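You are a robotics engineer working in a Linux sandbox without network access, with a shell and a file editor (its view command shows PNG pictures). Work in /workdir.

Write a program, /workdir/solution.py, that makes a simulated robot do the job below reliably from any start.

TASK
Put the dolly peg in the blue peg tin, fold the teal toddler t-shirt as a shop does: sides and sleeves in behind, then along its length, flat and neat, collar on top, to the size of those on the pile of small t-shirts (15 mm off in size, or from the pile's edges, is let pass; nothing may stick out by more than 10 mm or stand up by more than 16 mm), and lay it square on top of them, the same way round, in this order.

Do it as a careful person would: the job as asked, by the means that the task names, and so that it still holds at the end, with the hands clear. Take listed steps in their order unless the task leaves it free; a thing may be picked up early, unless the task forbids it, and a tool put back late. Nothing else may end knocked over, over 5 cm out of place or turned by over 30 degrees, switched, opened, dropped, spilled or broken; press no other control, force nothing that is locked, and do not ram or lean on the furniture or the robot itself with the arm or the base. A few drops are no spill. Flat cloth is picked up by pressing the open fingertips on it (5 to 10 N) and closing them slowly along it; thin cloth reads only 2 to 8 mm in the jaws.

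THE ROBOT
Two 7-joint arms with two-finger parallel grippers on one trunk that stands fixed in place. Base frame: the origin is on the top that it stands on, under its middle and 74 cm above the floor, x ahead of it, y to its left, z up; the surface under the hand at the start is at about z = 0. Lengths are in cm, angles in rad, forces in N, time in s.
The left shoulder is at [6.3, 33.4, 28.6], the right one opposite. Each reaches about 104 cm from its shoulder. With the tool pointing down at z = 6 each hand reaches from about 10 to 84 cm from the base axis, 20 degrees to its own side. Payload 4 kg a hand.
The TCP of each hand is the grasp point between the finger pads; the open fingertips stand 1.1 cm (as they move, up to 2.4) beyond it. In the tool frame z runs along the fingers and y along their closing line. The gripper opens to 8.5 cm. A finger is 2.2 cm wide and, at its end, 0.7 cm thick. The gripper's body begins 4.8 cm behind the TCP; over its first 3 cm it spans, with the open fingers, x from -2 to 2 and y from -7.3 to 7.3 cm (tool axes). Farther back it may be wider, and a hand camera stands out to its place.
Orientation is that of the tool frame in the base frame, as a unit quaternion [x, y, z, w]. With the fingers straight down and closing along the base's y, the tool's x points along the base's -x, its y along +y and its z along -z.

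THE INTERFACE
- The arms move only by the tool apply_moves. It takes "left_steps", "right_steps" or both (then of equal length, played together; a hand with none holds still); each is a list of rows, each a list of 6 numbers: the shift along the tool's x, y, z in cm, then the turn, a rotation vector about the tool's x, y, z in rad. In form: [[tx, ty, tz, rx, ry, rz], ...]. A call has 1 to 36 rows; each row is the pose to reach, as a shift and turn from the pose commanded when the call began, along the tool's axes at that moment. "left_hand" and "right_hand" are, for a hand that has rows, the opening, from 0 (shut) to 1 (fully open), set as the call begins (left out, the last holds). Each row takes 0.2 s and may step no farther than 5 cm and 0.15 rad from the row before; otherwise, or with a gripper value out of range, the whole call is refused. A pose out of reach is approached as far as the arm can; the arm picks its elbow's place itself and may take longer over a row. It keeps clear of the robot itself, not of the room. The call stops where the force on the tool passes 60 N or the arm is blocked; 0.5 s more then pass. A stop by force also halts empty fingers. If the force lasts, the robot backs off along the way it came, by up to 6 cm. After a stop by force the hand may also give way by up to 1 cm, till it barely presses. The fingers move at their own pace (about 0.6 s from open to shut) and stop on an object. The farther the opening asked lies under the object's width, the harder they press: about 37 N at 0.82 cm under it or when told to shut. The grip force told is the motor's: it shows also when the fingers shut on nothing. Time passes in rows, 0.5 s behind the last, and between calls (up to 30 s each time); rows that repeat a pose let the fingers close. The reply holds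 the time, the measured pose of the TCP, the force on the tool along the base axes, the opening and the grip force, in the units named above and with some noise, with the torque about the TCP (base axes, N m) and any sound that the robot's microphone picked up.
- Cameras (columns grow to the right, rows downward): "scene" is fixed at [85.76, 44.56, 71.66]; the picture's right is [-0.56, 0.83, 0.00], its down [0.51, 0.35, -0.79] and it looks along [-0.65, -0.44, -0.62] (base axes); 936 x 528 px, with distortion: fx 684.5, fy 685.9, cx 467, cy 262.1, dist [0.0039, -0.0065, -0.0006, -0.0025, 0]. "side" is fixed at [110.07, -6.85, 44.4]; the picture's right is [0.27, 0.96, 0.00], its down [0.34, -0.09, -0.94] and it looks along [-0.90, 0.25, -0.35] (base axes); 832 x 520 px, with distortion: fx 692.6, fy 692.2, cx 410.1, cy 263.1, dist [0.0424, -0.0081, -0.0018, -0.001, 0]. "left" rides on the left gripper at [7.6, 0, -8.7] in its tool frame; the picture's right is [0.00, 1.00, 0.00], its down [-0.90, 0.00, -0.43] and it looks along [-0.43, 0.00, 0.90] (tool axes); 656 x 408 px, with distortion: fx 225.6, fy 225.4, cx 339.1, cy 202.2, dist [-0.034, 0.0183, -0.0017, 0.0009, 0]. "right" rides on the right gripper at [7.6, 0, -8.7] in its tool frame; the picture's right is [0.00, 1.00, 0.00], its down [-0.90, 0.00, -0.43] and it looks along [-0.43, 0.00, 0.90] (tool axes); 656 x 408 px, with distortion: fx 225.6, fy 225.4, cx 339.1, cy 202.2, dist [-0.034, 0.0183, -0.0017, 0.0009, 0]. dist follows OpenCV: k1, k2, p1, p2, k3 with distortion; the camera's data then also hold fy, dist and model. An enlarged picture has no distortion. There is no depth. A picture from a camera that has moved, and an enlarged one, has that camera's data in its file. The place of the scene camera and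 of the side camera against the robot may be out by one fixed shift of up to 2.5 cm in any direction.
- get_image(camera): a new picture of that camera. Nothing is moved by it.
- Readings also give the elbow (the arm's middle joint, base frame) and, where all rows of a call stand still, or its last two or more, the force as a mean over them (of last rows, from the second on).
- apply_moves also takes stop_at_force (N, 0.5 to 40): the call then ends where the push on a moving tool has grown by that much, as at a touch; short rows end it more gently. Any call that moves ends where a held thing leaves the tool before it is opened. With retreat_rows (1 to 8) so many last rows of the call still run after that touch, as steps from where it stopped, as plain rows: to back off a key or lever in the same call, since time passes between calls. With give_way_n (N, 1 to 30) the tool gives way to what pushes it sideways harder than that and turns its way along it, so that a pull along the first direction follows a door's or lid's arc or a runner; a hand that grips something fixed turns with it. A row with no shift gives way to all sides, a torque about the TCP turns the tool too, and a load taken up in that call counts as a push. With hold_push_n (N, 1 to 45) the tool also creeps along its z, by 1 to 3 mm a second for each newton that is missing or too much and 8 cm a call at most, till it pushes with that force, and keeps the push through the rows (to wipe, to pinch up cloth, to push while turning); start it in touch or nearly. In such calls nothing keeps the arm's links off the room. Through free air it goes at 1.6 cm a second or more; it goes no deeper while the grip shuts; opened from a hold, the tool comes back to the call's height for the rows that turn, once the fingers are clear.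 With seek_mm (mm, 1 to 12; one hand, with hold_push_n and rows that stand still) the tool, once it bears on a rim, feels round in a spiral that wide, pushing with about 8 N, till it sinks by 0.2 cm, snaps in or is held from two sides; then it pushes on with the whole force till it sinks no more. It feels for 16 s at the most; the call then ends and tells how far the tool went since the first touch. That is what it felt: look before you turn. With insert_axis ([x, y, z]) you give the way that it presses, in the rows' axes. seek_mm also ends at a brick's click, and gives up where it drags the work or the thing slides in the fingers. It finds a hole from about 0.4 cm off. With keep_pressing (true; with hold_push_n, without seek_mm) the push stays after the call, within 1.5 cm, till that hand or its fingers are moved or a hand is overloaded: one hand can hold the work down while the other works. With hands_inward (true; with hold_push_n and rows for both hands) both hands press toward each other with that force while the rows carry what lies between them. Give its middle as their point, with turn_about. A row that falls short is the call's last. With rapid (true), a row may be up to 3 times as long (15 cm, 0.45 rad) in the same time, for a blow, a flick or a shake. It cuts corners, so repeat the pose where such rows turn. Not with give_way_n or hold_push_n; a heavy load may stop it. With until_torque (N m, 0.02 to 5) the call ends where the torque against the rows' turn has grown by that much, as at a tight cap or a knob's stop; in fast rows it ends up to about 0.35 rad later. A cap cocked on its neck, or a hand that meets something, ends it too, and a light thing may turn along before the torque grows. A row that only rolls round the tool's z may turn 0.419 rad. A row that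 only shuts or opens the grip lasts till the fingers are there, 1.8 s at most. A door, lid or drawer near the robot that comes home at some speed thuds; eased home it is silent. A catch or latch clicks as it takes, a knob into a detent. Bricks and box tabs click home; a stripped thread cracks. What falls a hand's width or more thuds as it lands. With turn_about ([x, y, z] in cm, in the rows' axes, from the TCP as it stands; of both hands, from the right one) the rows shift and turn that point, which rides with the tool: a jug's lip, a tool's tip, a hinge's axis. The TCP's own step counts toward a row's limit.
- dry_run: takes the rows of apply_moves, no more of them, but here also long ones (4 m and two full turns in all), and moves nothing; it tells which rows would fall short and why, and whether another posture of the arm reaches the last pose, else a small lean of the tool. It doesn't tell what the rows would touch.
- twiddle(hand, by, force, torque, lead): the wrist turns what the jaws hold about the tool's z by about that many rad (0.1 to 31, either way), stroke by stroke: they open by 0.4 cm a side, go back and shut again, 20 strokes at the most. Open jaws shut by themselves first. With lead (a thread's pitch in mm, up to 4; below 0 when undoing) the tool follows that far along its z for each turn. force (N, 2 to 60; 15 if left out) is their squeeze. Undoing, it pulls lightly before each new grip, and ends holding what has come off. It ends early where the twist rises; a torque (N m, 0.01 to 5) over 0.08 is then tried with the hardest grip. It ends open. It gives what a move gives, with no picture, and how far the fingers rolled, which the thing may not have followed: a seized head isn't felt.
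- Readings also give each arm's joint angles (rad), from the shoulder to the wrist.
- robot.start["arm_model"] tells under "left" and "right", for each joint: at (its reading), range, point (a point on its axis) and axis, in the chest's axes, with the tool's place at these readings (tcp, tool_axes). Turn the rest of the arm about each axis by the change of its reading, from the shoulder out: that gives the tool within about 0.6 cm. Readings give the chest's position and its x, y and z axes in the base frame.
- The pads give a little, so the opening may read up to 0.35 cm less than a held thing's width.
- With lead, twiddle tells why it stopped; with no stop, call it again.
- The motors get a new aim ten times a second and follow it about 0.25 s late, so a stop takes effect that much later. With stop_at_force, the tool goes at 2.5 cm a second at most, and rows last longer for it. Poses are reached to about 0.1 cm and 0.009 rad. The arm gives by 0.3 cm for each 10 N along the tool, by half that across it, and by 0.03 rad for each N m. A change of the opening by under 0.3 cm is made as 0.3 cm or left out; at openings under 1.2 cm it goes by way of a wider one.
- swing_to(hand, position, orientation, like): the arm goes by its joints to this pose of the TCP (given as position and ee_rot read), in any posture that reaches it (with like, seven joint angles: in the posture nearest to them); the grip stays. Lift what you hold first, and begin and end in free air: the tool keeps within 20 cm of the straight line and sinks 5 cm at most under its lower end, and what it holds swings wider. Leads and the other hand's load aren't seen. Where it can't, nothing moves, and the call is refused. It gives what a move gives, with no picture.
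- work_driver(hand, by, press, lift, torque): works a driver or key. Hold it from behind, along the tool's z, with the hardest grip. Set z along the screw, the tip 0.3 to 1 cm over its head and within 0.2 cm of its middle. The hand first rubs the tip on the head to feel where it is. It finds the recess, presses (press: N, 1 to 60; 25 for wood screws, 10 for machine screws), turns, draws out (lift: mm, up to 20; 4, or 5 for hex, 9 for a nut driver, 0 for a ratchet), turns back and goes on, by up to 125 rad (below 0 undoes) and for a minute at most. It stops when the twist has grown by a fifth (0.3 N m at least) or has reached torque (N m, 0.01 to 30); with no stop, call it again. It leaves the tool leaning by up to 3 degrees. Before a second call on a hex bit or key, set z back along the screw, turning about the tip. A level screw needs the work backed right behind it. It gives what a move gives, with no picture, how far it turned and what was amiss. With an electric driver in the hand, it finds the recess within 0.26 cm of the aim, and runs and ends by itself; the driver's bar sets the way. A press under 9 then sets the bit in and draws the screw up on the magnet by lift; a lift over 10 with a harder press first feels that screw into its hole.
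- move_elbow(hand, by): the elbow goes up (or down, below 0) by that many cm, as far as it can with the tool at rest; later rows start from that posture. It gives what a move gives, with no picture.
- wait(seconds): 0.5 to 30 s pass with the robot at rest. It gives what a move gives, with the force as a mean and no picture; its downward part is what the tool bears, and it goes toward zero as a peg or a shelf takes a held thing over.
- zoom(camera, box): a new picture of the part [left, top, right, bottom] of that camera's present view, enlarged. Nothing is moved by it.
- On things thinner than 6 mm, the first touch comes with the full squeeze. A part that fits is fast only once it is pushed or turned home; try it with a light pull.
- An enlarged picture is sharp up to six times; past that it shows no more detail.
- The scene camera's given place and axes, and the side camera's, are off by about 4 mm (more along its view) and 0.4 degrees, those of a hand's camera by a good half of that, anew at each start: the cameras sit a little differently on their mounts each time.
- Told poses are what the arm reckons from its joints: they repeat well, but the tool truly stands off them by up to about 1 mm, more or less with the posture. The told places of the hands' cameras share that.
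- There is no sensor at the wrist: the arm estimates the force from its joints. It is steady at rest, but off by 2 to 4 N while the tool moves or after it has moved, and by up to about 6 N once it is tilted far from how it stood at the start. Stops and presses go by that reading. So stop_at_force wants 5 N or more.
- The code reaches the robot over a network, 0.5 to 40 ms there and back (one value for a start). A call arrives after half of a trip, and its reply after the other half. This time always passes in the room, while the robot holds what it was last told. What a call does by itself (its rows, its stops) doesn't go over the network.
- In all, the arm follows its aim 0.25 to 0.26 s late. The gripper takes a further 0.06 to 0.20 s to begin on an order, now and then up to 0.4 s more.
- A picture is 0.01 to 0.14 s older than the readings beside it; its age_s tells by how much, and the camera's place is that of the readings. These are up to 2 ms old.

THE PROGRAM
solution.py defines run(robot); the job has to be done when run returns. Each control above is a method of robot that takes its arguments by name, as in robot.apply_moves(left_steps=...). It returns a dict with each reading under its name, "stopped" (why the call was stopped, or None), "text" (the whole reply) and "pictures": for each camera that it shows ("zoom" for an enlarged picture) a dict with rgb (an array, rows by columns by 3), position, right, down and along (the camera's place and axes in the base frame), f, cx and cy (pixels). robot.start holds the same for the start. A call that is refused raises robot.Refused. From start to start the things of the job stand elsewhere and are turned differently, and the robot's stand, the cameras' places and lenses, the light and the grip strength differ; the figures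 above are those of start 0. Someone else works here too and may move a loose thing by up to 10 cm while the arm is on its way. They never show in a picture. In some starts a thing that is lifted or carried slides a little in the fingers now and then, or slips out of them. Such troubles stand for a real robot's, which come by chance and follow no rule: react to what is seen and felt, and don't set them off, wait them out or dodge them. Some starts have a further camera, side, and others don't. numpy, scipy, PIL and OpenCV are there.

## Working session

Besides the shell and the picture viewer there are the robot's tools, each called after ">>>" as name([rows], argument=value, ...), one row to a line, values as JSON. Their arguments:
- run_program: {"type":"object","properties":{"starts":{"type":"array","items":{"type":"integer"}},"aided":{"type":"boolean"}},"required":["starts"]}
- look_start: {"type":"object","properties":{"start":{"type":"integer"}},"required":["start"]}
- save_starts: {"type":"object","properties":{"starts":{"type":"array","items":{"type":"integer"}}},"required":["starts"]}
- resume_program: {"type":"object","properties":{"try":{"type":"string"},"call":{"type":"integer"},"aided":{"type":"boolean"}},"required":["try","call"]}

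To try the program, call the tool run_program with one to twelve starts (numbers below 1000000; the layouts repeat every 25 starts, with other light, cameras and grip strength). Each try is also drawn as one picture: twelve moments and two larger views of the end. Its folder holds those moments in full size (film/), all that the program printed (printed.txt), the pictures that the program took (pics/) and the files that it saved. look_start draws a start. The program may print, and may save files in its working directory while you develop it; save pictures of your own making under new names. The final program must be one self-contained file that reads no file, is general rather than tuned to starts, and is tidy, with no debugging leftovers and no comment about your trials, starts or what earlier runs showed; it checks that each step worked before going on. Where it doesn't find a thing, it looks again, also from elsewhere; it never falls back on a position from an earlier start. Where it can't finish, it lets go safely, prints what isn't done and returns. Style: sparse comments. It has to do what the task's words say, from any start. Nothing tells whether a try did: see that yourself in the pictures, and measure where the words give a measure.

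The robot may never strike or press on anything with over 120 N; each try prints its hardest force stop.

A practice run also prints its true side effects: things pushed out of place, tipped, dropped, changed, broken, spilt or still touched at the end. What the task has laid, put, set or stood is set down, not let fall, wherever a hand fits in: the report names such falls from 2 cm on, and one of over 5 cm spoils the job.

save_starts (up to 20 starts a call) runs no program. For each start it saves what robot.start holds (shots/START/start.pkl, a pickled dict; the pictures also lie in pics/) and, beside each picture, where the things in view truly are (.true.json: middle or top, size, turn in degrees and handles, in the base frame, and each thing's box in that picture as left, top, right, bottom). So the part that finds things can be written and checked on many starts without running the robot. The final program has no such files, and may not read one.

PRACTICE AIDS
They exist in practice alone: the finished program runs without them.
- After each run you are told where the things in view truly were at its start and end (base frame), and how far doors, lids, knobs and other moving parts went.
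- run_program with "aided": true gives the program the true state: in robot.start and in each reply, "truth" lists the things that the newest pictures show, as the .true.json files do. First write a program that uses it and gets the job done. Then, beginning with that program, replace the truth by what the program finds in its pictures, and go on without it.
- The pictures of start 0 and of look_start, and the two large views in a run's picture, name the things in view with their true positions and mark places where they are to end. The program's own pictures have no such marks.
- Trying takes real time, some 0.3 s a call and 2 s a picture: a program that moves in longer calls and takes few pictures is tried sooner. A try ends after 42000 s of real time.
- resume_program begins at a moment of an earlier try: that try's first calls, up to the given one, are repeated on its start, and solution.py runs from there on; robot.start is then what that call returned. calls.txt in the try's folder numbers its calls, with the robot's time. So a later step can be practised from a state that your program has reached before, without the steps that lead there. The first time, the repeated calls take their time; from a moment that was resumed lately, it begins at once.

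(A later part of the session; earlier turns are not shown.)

View /workdir/v/p.jpg

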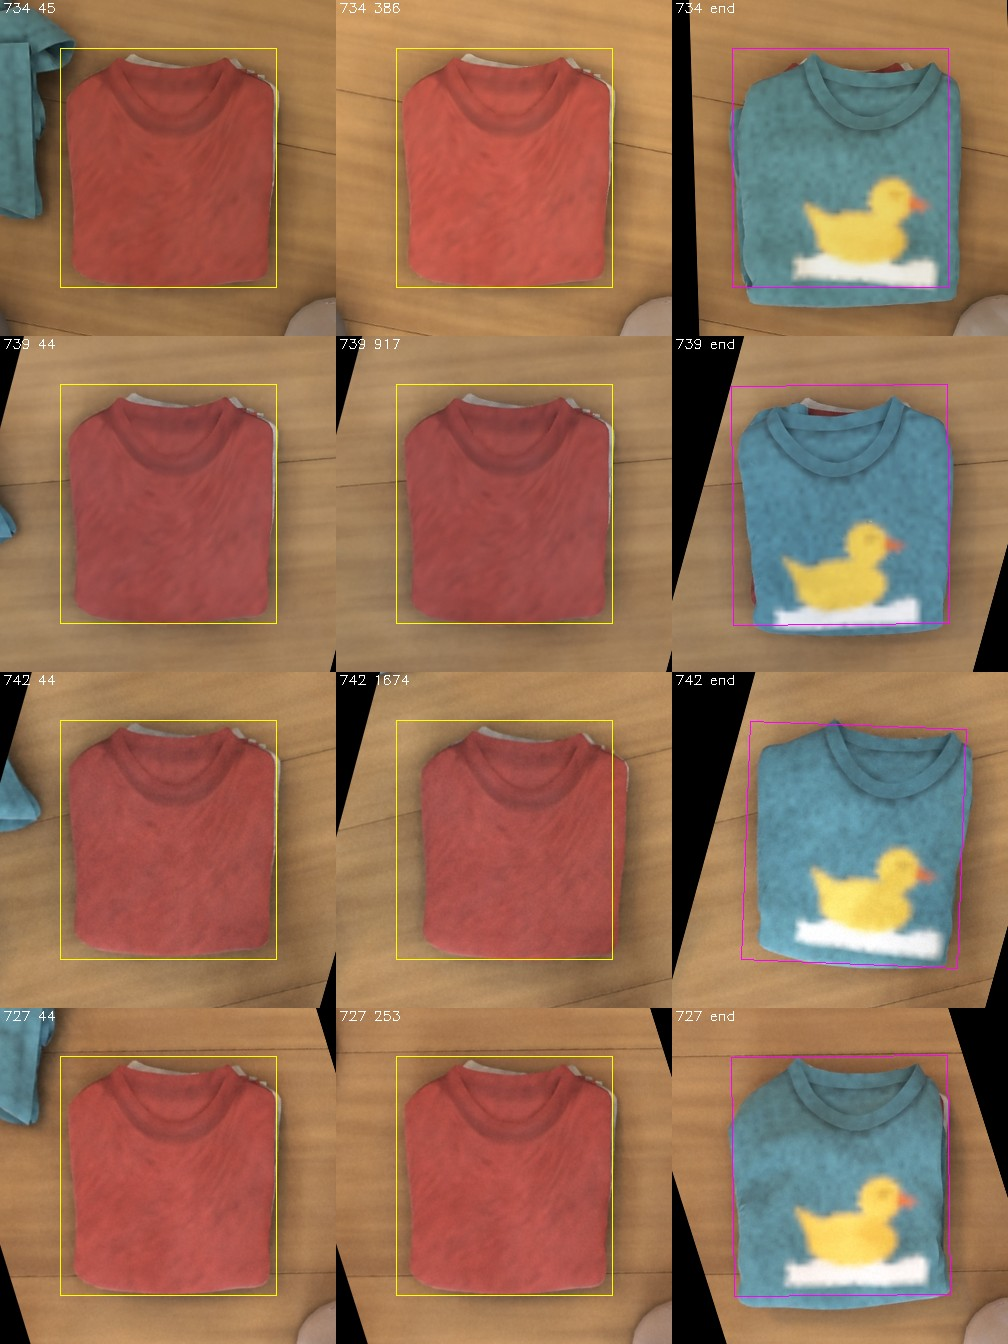

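```bash
cd /workdir && (python3 dev/pilepos.py 047 700,705,706,708,711,714,716,719,721,722,723; python3 dev/pilepos.py 046 676,678,679,682,684,685,686,689,692,693,695) | cut -c1-60; python3 dev/rejects.py 050 742,739,745,734,729
```

```text
700 44: (0.5,-0.4,0.0d) [17.1 18.8] | 393: (0.5,-0.5,0.0d) [
      corners 1.3 overhang [-0.5  0.6  0.2  0. ]
705 46: (-0.1,-0.3,0.0d) [17.  18.7] | 328: (-0.1,-0.3,0.0d)
      corners 0.9 overhang [-0.  -0.7  0.3 -0.3]
706 44: (0.0,-0.4,0.0d) [17.2 18.9] | 321: (-0.0,-0.4,0.0d) 
      corners 1.1 overhang [ 0.3 -0.8  0.4  0.3]
708 45: (-0.1,-0.1,-0.6d) [17.1 18.8] | 306: (-0.1,-0.1,-0.6
      corners 1.2 overhang [ 0.2 -0.   0.4  0.4]
711 45: (0.5,-0.3,0.0d) [17.1 18.9] | 337: (0.5,-0.2,0.0d) [
      corners 0.5 overhang [0.  0.5 0.7 0.2]
714 44: (-0.1,0.2,0.0d) [17.2 18.9] | 288: (-0.0,0.2,0.0d) [
      corners 0.6 overhang [ 0.3  0.1  0.2 -0.3]
716 44: (0.0,0.2,0.0d) [17.2 18.8] | 217: (0.0,0.2,0.0d) [17
      corners 0.4 overhang [ 0.5 -0.  -0.1  0.3]
719 45: (0.2,0.0,0.0d) [17.3 19.2] | 189: (0.3,0.0,0.0d) [17
      corners 0.8 overhang [1.  0.1 0.1 0.1]
721 45: (-0.2,0.1,-0.6d) [17.1 18.8] | 242: (-0.1,0.2,0.0d) 
      corners 1.3 overhang [0.2 0.6 0.1 1.2]
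722 44: (-0.2,-0.0,-0.6d) [17.1 19. ] | 184: (-0.2,-0.1,-0.5
      corners 1.2 overhang [ 0.6 -0.6  0.1  0.3]
723 44: (0.2,-0.0,0.6d) [17.2 19. ] | 300: (0.2,-0.0,1.1d) [
      corners 1.1 overhang [-0.1  0.1  0.2  0.8]
676 44: (0.0,-0.2,-0.5d) [17.  18.9] | 353: (0.1,-0.1,-0.6d)
      corners 1.1 overhang [-0.7  0.2  0.2 -0.6]
678 44: (0.0,0.0,0.0d) [16.9 18.7] | 284: (0.0,0.0,0.6d) [17
      corners 0.8 overhang [ 0.9 -0.4 -0.2  0. ]
679 49: (-0.1,-0.4,0.0d) [17.2 18.9] | 284: (-0.1,-0.4,0.0d)
      corners 0.8 overhang [0.5 0.1 0.6 0.2]
682 44: (0.4,-0.2,0.0d) [17.3 19. ] | 262: (0.4,-0.2,0.0d) [
      corners 1.1 overhang [-0.5  0.6  0.6  0.1]
684 45: (0.1,-0.3,0.5d) [17.4 19.1] | 184: (0.0,-0.3,0.0d) [
      corners 0.5 overhang [ 0.2 -0.2  0.5 -0.1]
685 45: (0.1,0.1,0.0d) [17.3 19.2] | 224: (0.1,0.1,0.0d) [17
      corners 0.6 overhang [-0.2  1.1  0.1  0.1]
686 45: (-0.0,-0.3,-0.5d) [17.1 19. ] | 256: (-0.1,0.0,0.0d)
      corners 0.7 overhang [ 0.8  0.1  0.7 -0.2]
689 45: (0.4,0.1,0.6d) [17.2 19. ] | 219: (0.4,0.1,0.6d) [17
      corners 1.4 overhang [-0.7  0.7 -0.3  0. ]
692 45: (0.1,-0.2,0.0d) [17.2 19. ] | 371: (0.1,-0.1,0.0d) [
      corners 0.3 overhang [0.5 0.3 0.5 0.3]
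693 45: (-0.2,-0.2,0.5d) [17.2 19. ] | 186: (-0.2,-0.1,0.0d)
      corners 0.3 overhang [0.3 0.6 0.1 0.1]
695 45: (0.1,-0.2,0.0d) [17.  18.8] | 250: (0.1,-0.2,0.0d) [
      corners 0.9 overhang [ 0.1 -0.   0.4 -0.1]
742 254: (0.1,0.5,1d) w15.9/17.3 l19.6 rag 0.9 ledge -0.2
    324: (0.0,0.3,1d) w16.3/17.2 l20.4 rag 0.6 ledge -0.2
742 416: (-0.3,0.6,-1d) w17.7/18.9 l19.4 rag 0.6 ledge 1.4
    486: (-0.2,0.1,1d) w17.9/19.2 l20.6 rag 0.7 ledge 1.4
742 767: (-0.4,-0.5,2d) w16.2/17.1 l19.4 rag 0.5 ledge -0.2
    (1 more) 848: (-0.2,-0.1,1d) w16.4/17.0 l20.5 rag 0.3 ledge -0.2
742 1071: (-0.3,-0.4,2d) w18.5/19.8 l19.3 rag 0.9 ledge -0.2
    (1 more) 1154: (-0.1,-0.1,1d) w18.7/19.4 l20.1 rag 0.4 ledge -0.2
742 1301: (1.3,0.1,-1d) w17.4/18.2 l19.9 rag 0.5 ledge -0.2
    1368: (1.3,-0.4,-0d) w17.9/18.3 l21.4 rag 0.3 ledge -0.2
742 1471: (0.9,-0.2,1d) w17.7/18.5 l19.7 rag 0.4 ledge 1.7
    (1 more) 1554: (1.3,-0.6,-1d) w18.4/19.4 l20.4 rag 0.5 ledge 1.8
742 1689: (0.2,-0.5,7d) w16.4/17.9 l19.4 rag 0.9 ledge -0.2
    (2 more) 1797: (1.5,-0.4,-5d) w16.6/17.9 l20.1 rag 0.8 ledge -0.2
739 638: (0.6,-0.3,5d) w16.8/17.9 l20.1 rag 0.6 ledge 0.4
739 930: (0.8,-0.9,2d) w16.6/17.9 l18.9 rag 0.7 ledge -0.2
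    (1 more) 1026: (0.7,-1.0,2d) w16.8/17.8 l19.5 rag 0.6 ledge -0.2
745 409: (-0.9,-0.1,2d) w16.2/17.2 l19.2 rag 0.6 ledge -0.2
    (1 more) 490: (-0.7,-0.1,1d) w16.6/17.3 l19.3 rag 0.6 ledge -0.2
745 683: (-1.4,0.2,5d) w17.3/17.8 l18.9 rag 0.3 ledge -0.2
    (2 more) 791: (-0.5,-0.2,-1d) w17.5/18.1 l19.7 rag 0.4 ledge -0.2
734 201: (0.5,-0.6,-0d) w17.8/18.8 l20.1 rag 0.6 ledge 1.6
734 402: (0.5,-1.5,1d) w18.4/19.2 l20.0 rag 0.4 ledge 0.6
    (1 more) 488: (0.6,-1.0,2d) w18.5/19.2 l21.0 rag 0.4 ledge 0.3
729 434: (0.0,1.5,1d) w17.2/18.0 l19.0 rag 0.4 ledge -0.2
    (2 more) 527: (-0.0,0.3,0d) w17.5/18.1 l20.0 rag 0.3 ledge -0.2
```

View /workdir/v/s.jpg

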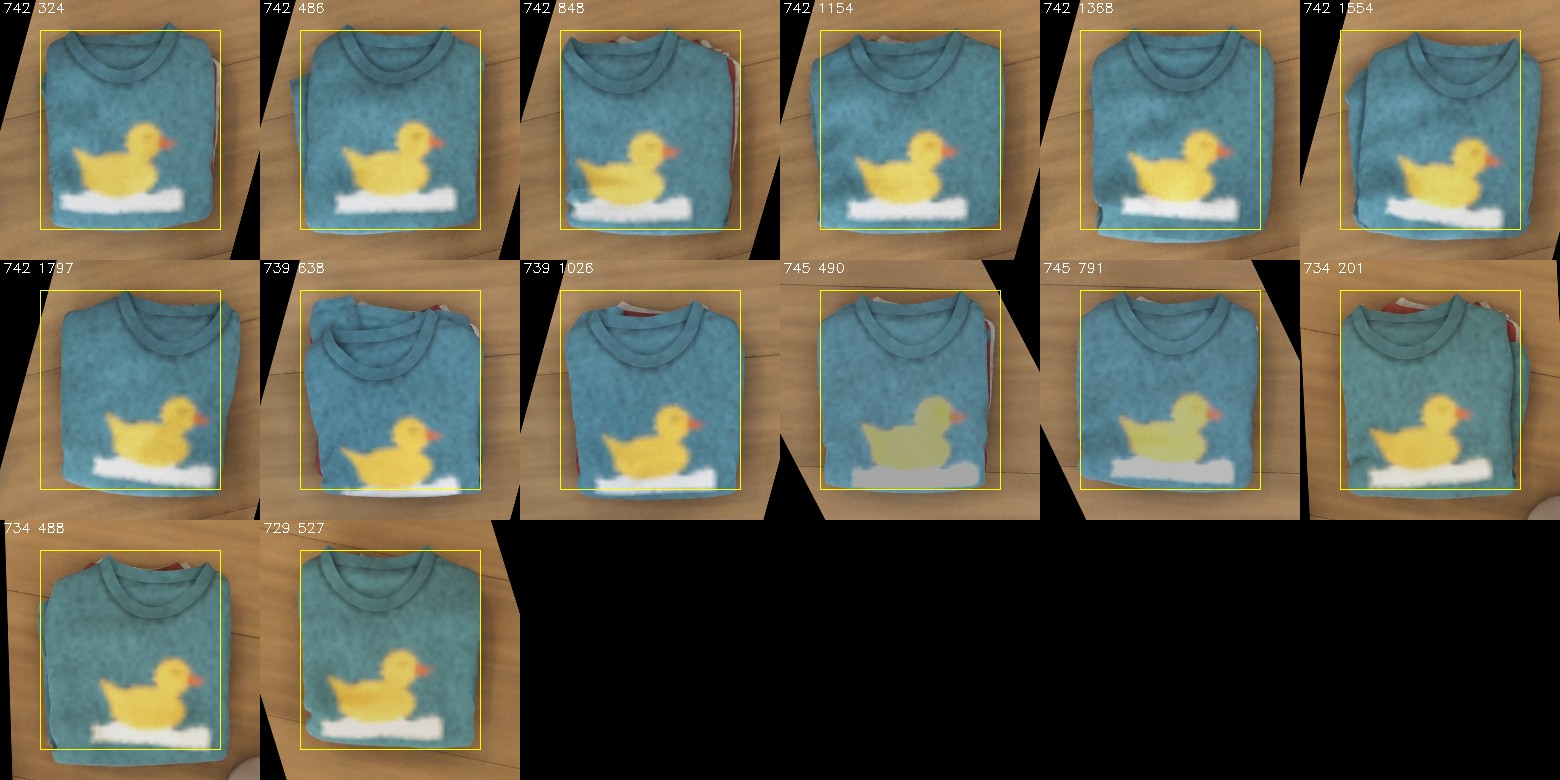

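```bash
cd /workdir && cat dev/zooms.py; python3 dev/zooms.py 050 729 0 3000 10; ls -t v | head -2; cp v/$(ls -t v | head -1) /tmp/a.jpg; python3 dev/zooms.py 050 739 0 3000 10; cp v/$(ls -t v | head -1) /tmp/b.jpg; python3 -c "
import cv2,numpy as np
a,b=cv2.imread('/tmp/a.jpg'),cv2.imread('/tmp/b.jpg'); cv2.imwrite('/workdir/v/q.jpg',np.vstack([a,b]))"; cmp solution.py final_d.py && echo same; grep -nE "#|open\(|pickle|truth|DEV" solution.py | cut -c1-160
```

```text
# zooms.py RUN START from to [every] : montage of the high zooms (shirt looks)
import sys,glob,json,os,cv2,numpy as np
d=f'/workdir/runs/{sys.argv[1]}_start{sys.argv[2]}'; a,b=int(sys.argv[3]),int(sys.argv[4]); K=int(sys.argv[5]) if len(sys.argv)>5 else 8
ims=[]
for f in sorted(glob.glob(d+'/pics/*_zoom.png'),key=lambda f:int(os.path.basename(f).split('_')[0])):
    n=int(os.path.basename(f).split('_')[0]); j=json.load(open(f[:-4]+'.json'))
    if a<=n<=b and j['position'][2]>52:
        im=cv2.imread(f); s=1400//K; im=cv2.resize(im,(s,s),interpolation=cv2.INTER_AREA); cv2.putText(im,str(n),(3,13),0,.45,(255,255,255),1); ims.append(im)
print(len(ims))
while len(ims)%K: ims.append(ims[0]*0)
cv2.imwrite('/workdir/v/s.jpg',np.vstack([np.hstack(ims[i:i+K]) for i in range(0,len(ims),K)]),[1,88])
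26
s.jpg
p.jpg
57
same
807:    # The ways to bend a pair of poses: any at all, or each hand's yaw and its lean with and across that, and a shift of both.
1355:# Sliding the packet sideways or round shears its halves apart, so this much of either is let be.
1359:# How far the cloth comes to lie beyond the fingers.
1361:# How much the packet grows on its way, and how far patting moves it toward its foot.
1363:# The side creases draw together toward the hem, so that the lower half stays hidden under the chest.
```

View /workdir/v/q.jpg

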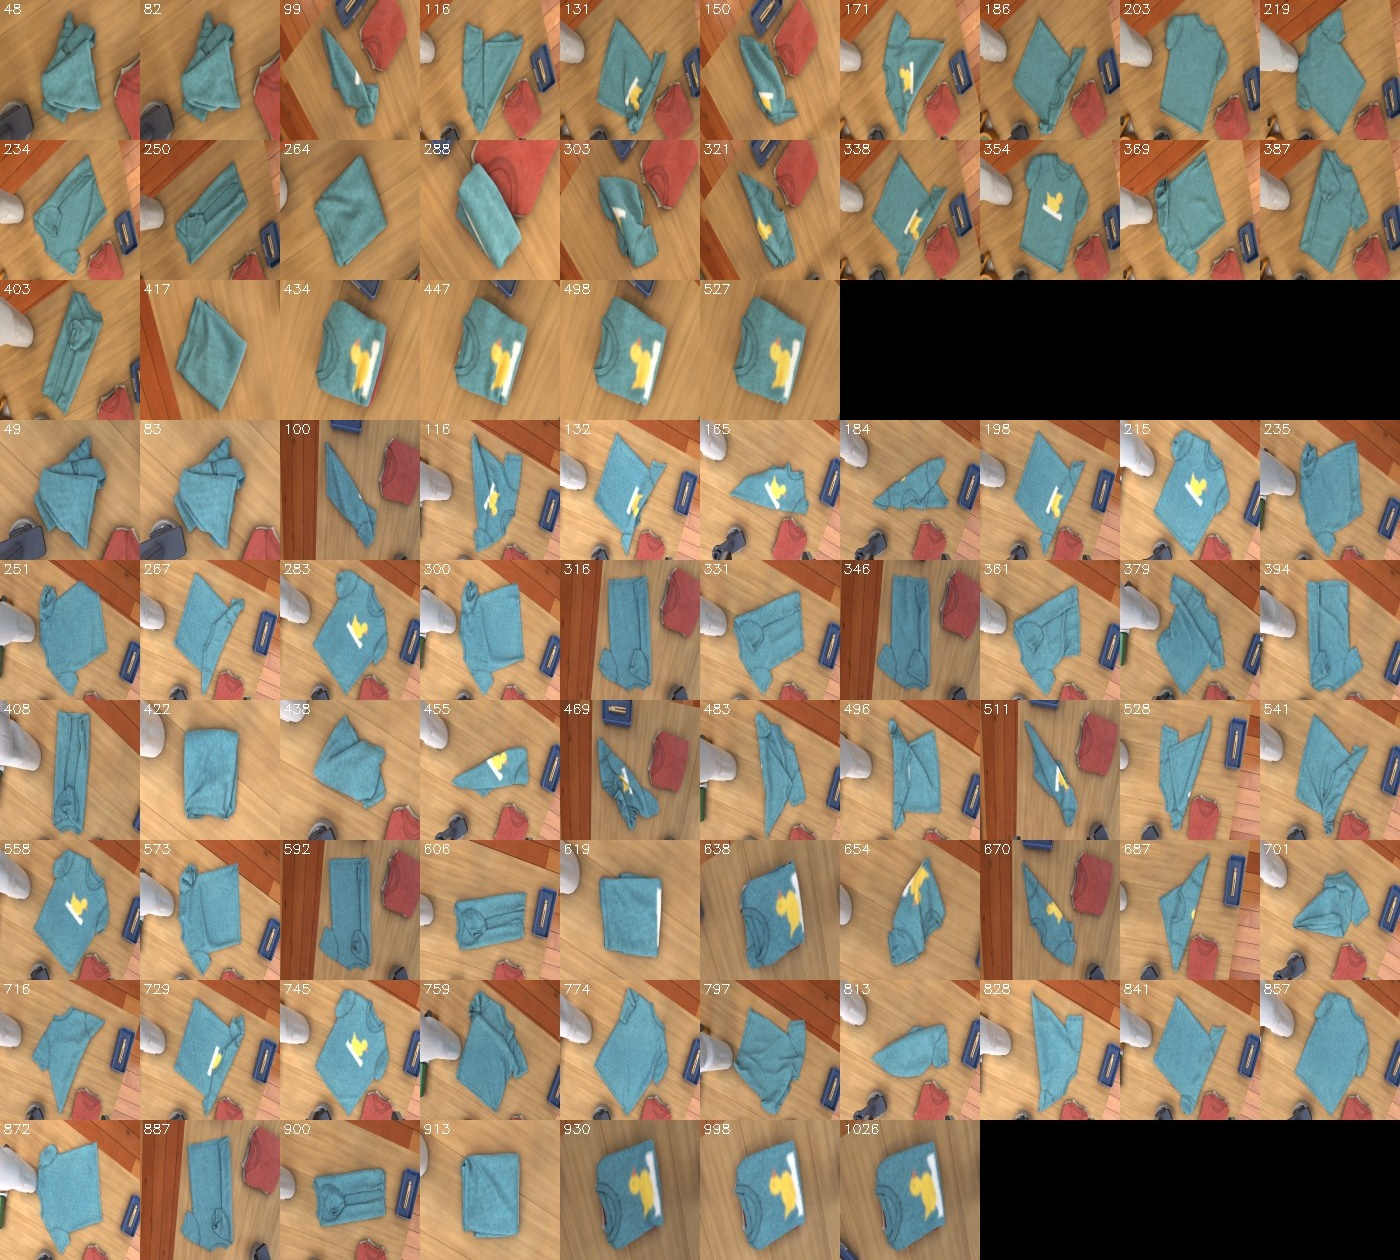

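```bash
cd /workdir && python3 -c "
import ast;s=open('solution.py').read();ast.parse(s);print(len(s.splitlines()),'lines')" && cmp solution.py final_d.py && echo "same as the tested file" && cat runs/050_start*/printed.txt && sed -n 262,292p runs/050_start729/calls.txt | tr '\n' ';'
```

```text
1755 lines
same as the tested file
The peg is in the tin. The t-shirt lies on the pile, 17.3 by 20.6 cm, within 1.1 cm of its edges.
The peg is in the tin. The t-shirt lies on the pile, 17.6 by 19.9 cm, within 0.5 cm of its edges.
The peg is in the tin. The t-shirt lies on the pile, 18.4 by 20.9 cm, within 1.2 cm of its edges.
The peg is in the tin. The t-shirt lies on the pile, 17.4 by 19.3 cm, within 0.6 cm of its edges.
The peg is in the tin. The t-shirt lies on the pile, 17.5 by 19.7 cm, within 0.7 cm of its edges.
The peg is in the tin. The t-shirt lies on the pile, 16.8 by 19.5 cm, within 1.0 cm of its edges.
The peg is in the tin. The t-shirt lies on the pile, 16.7 by 20.1 cm, within 1.1 cm of its edges.
The peg is in the tin. The t-shirt lies on the pile, 16.9 by 19.8 cm, within 0.9 cm of its edges.
The peg is in the tin. The t-shirt lies on the pile, 17.6 by 19.6 cm, within 0.5 cm of its edges.
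The peg is in the tin. The t-shirt lies on the pile, 17.7 by 20.5 cm, within 0.5 cm of its edges.
262 565.9 s get_image;263 566.0 s zoom;264 569.2 s dry_run;265 574.9 s apply_moves;266 574.9 s dry_run;267 575.8 s apply_moves;268 577.0 s apply_moves;269 582.5 s apply_moves;270 586.6 s apply_moves;271 590.7 s apply_moves;272 595.0 s apply_moves;273 595.8 s apply_moves;274 597.0 s apply_moves;275 597.9 s apply_moves;276 598.0 s dry_run;277 602.1 s apply_moves;278 606.4 s apply_moves;279 606.4 s get_image;280 606.5 s zoom;281 613.5 s dry_run;282 617.7 s apply_moves;283 621.8 s apply_moves;284 622.5 s apply_moves;285 622.5 s dry_run;286 623.5 s apply_moves;287 624.6 s apply_moves;288 630.1 s apply_moves;289 637.4 s apply_moves;290 638.5 s apply_moves;291 639.4 s apply_moves;292 639.5 s dry_run;
```

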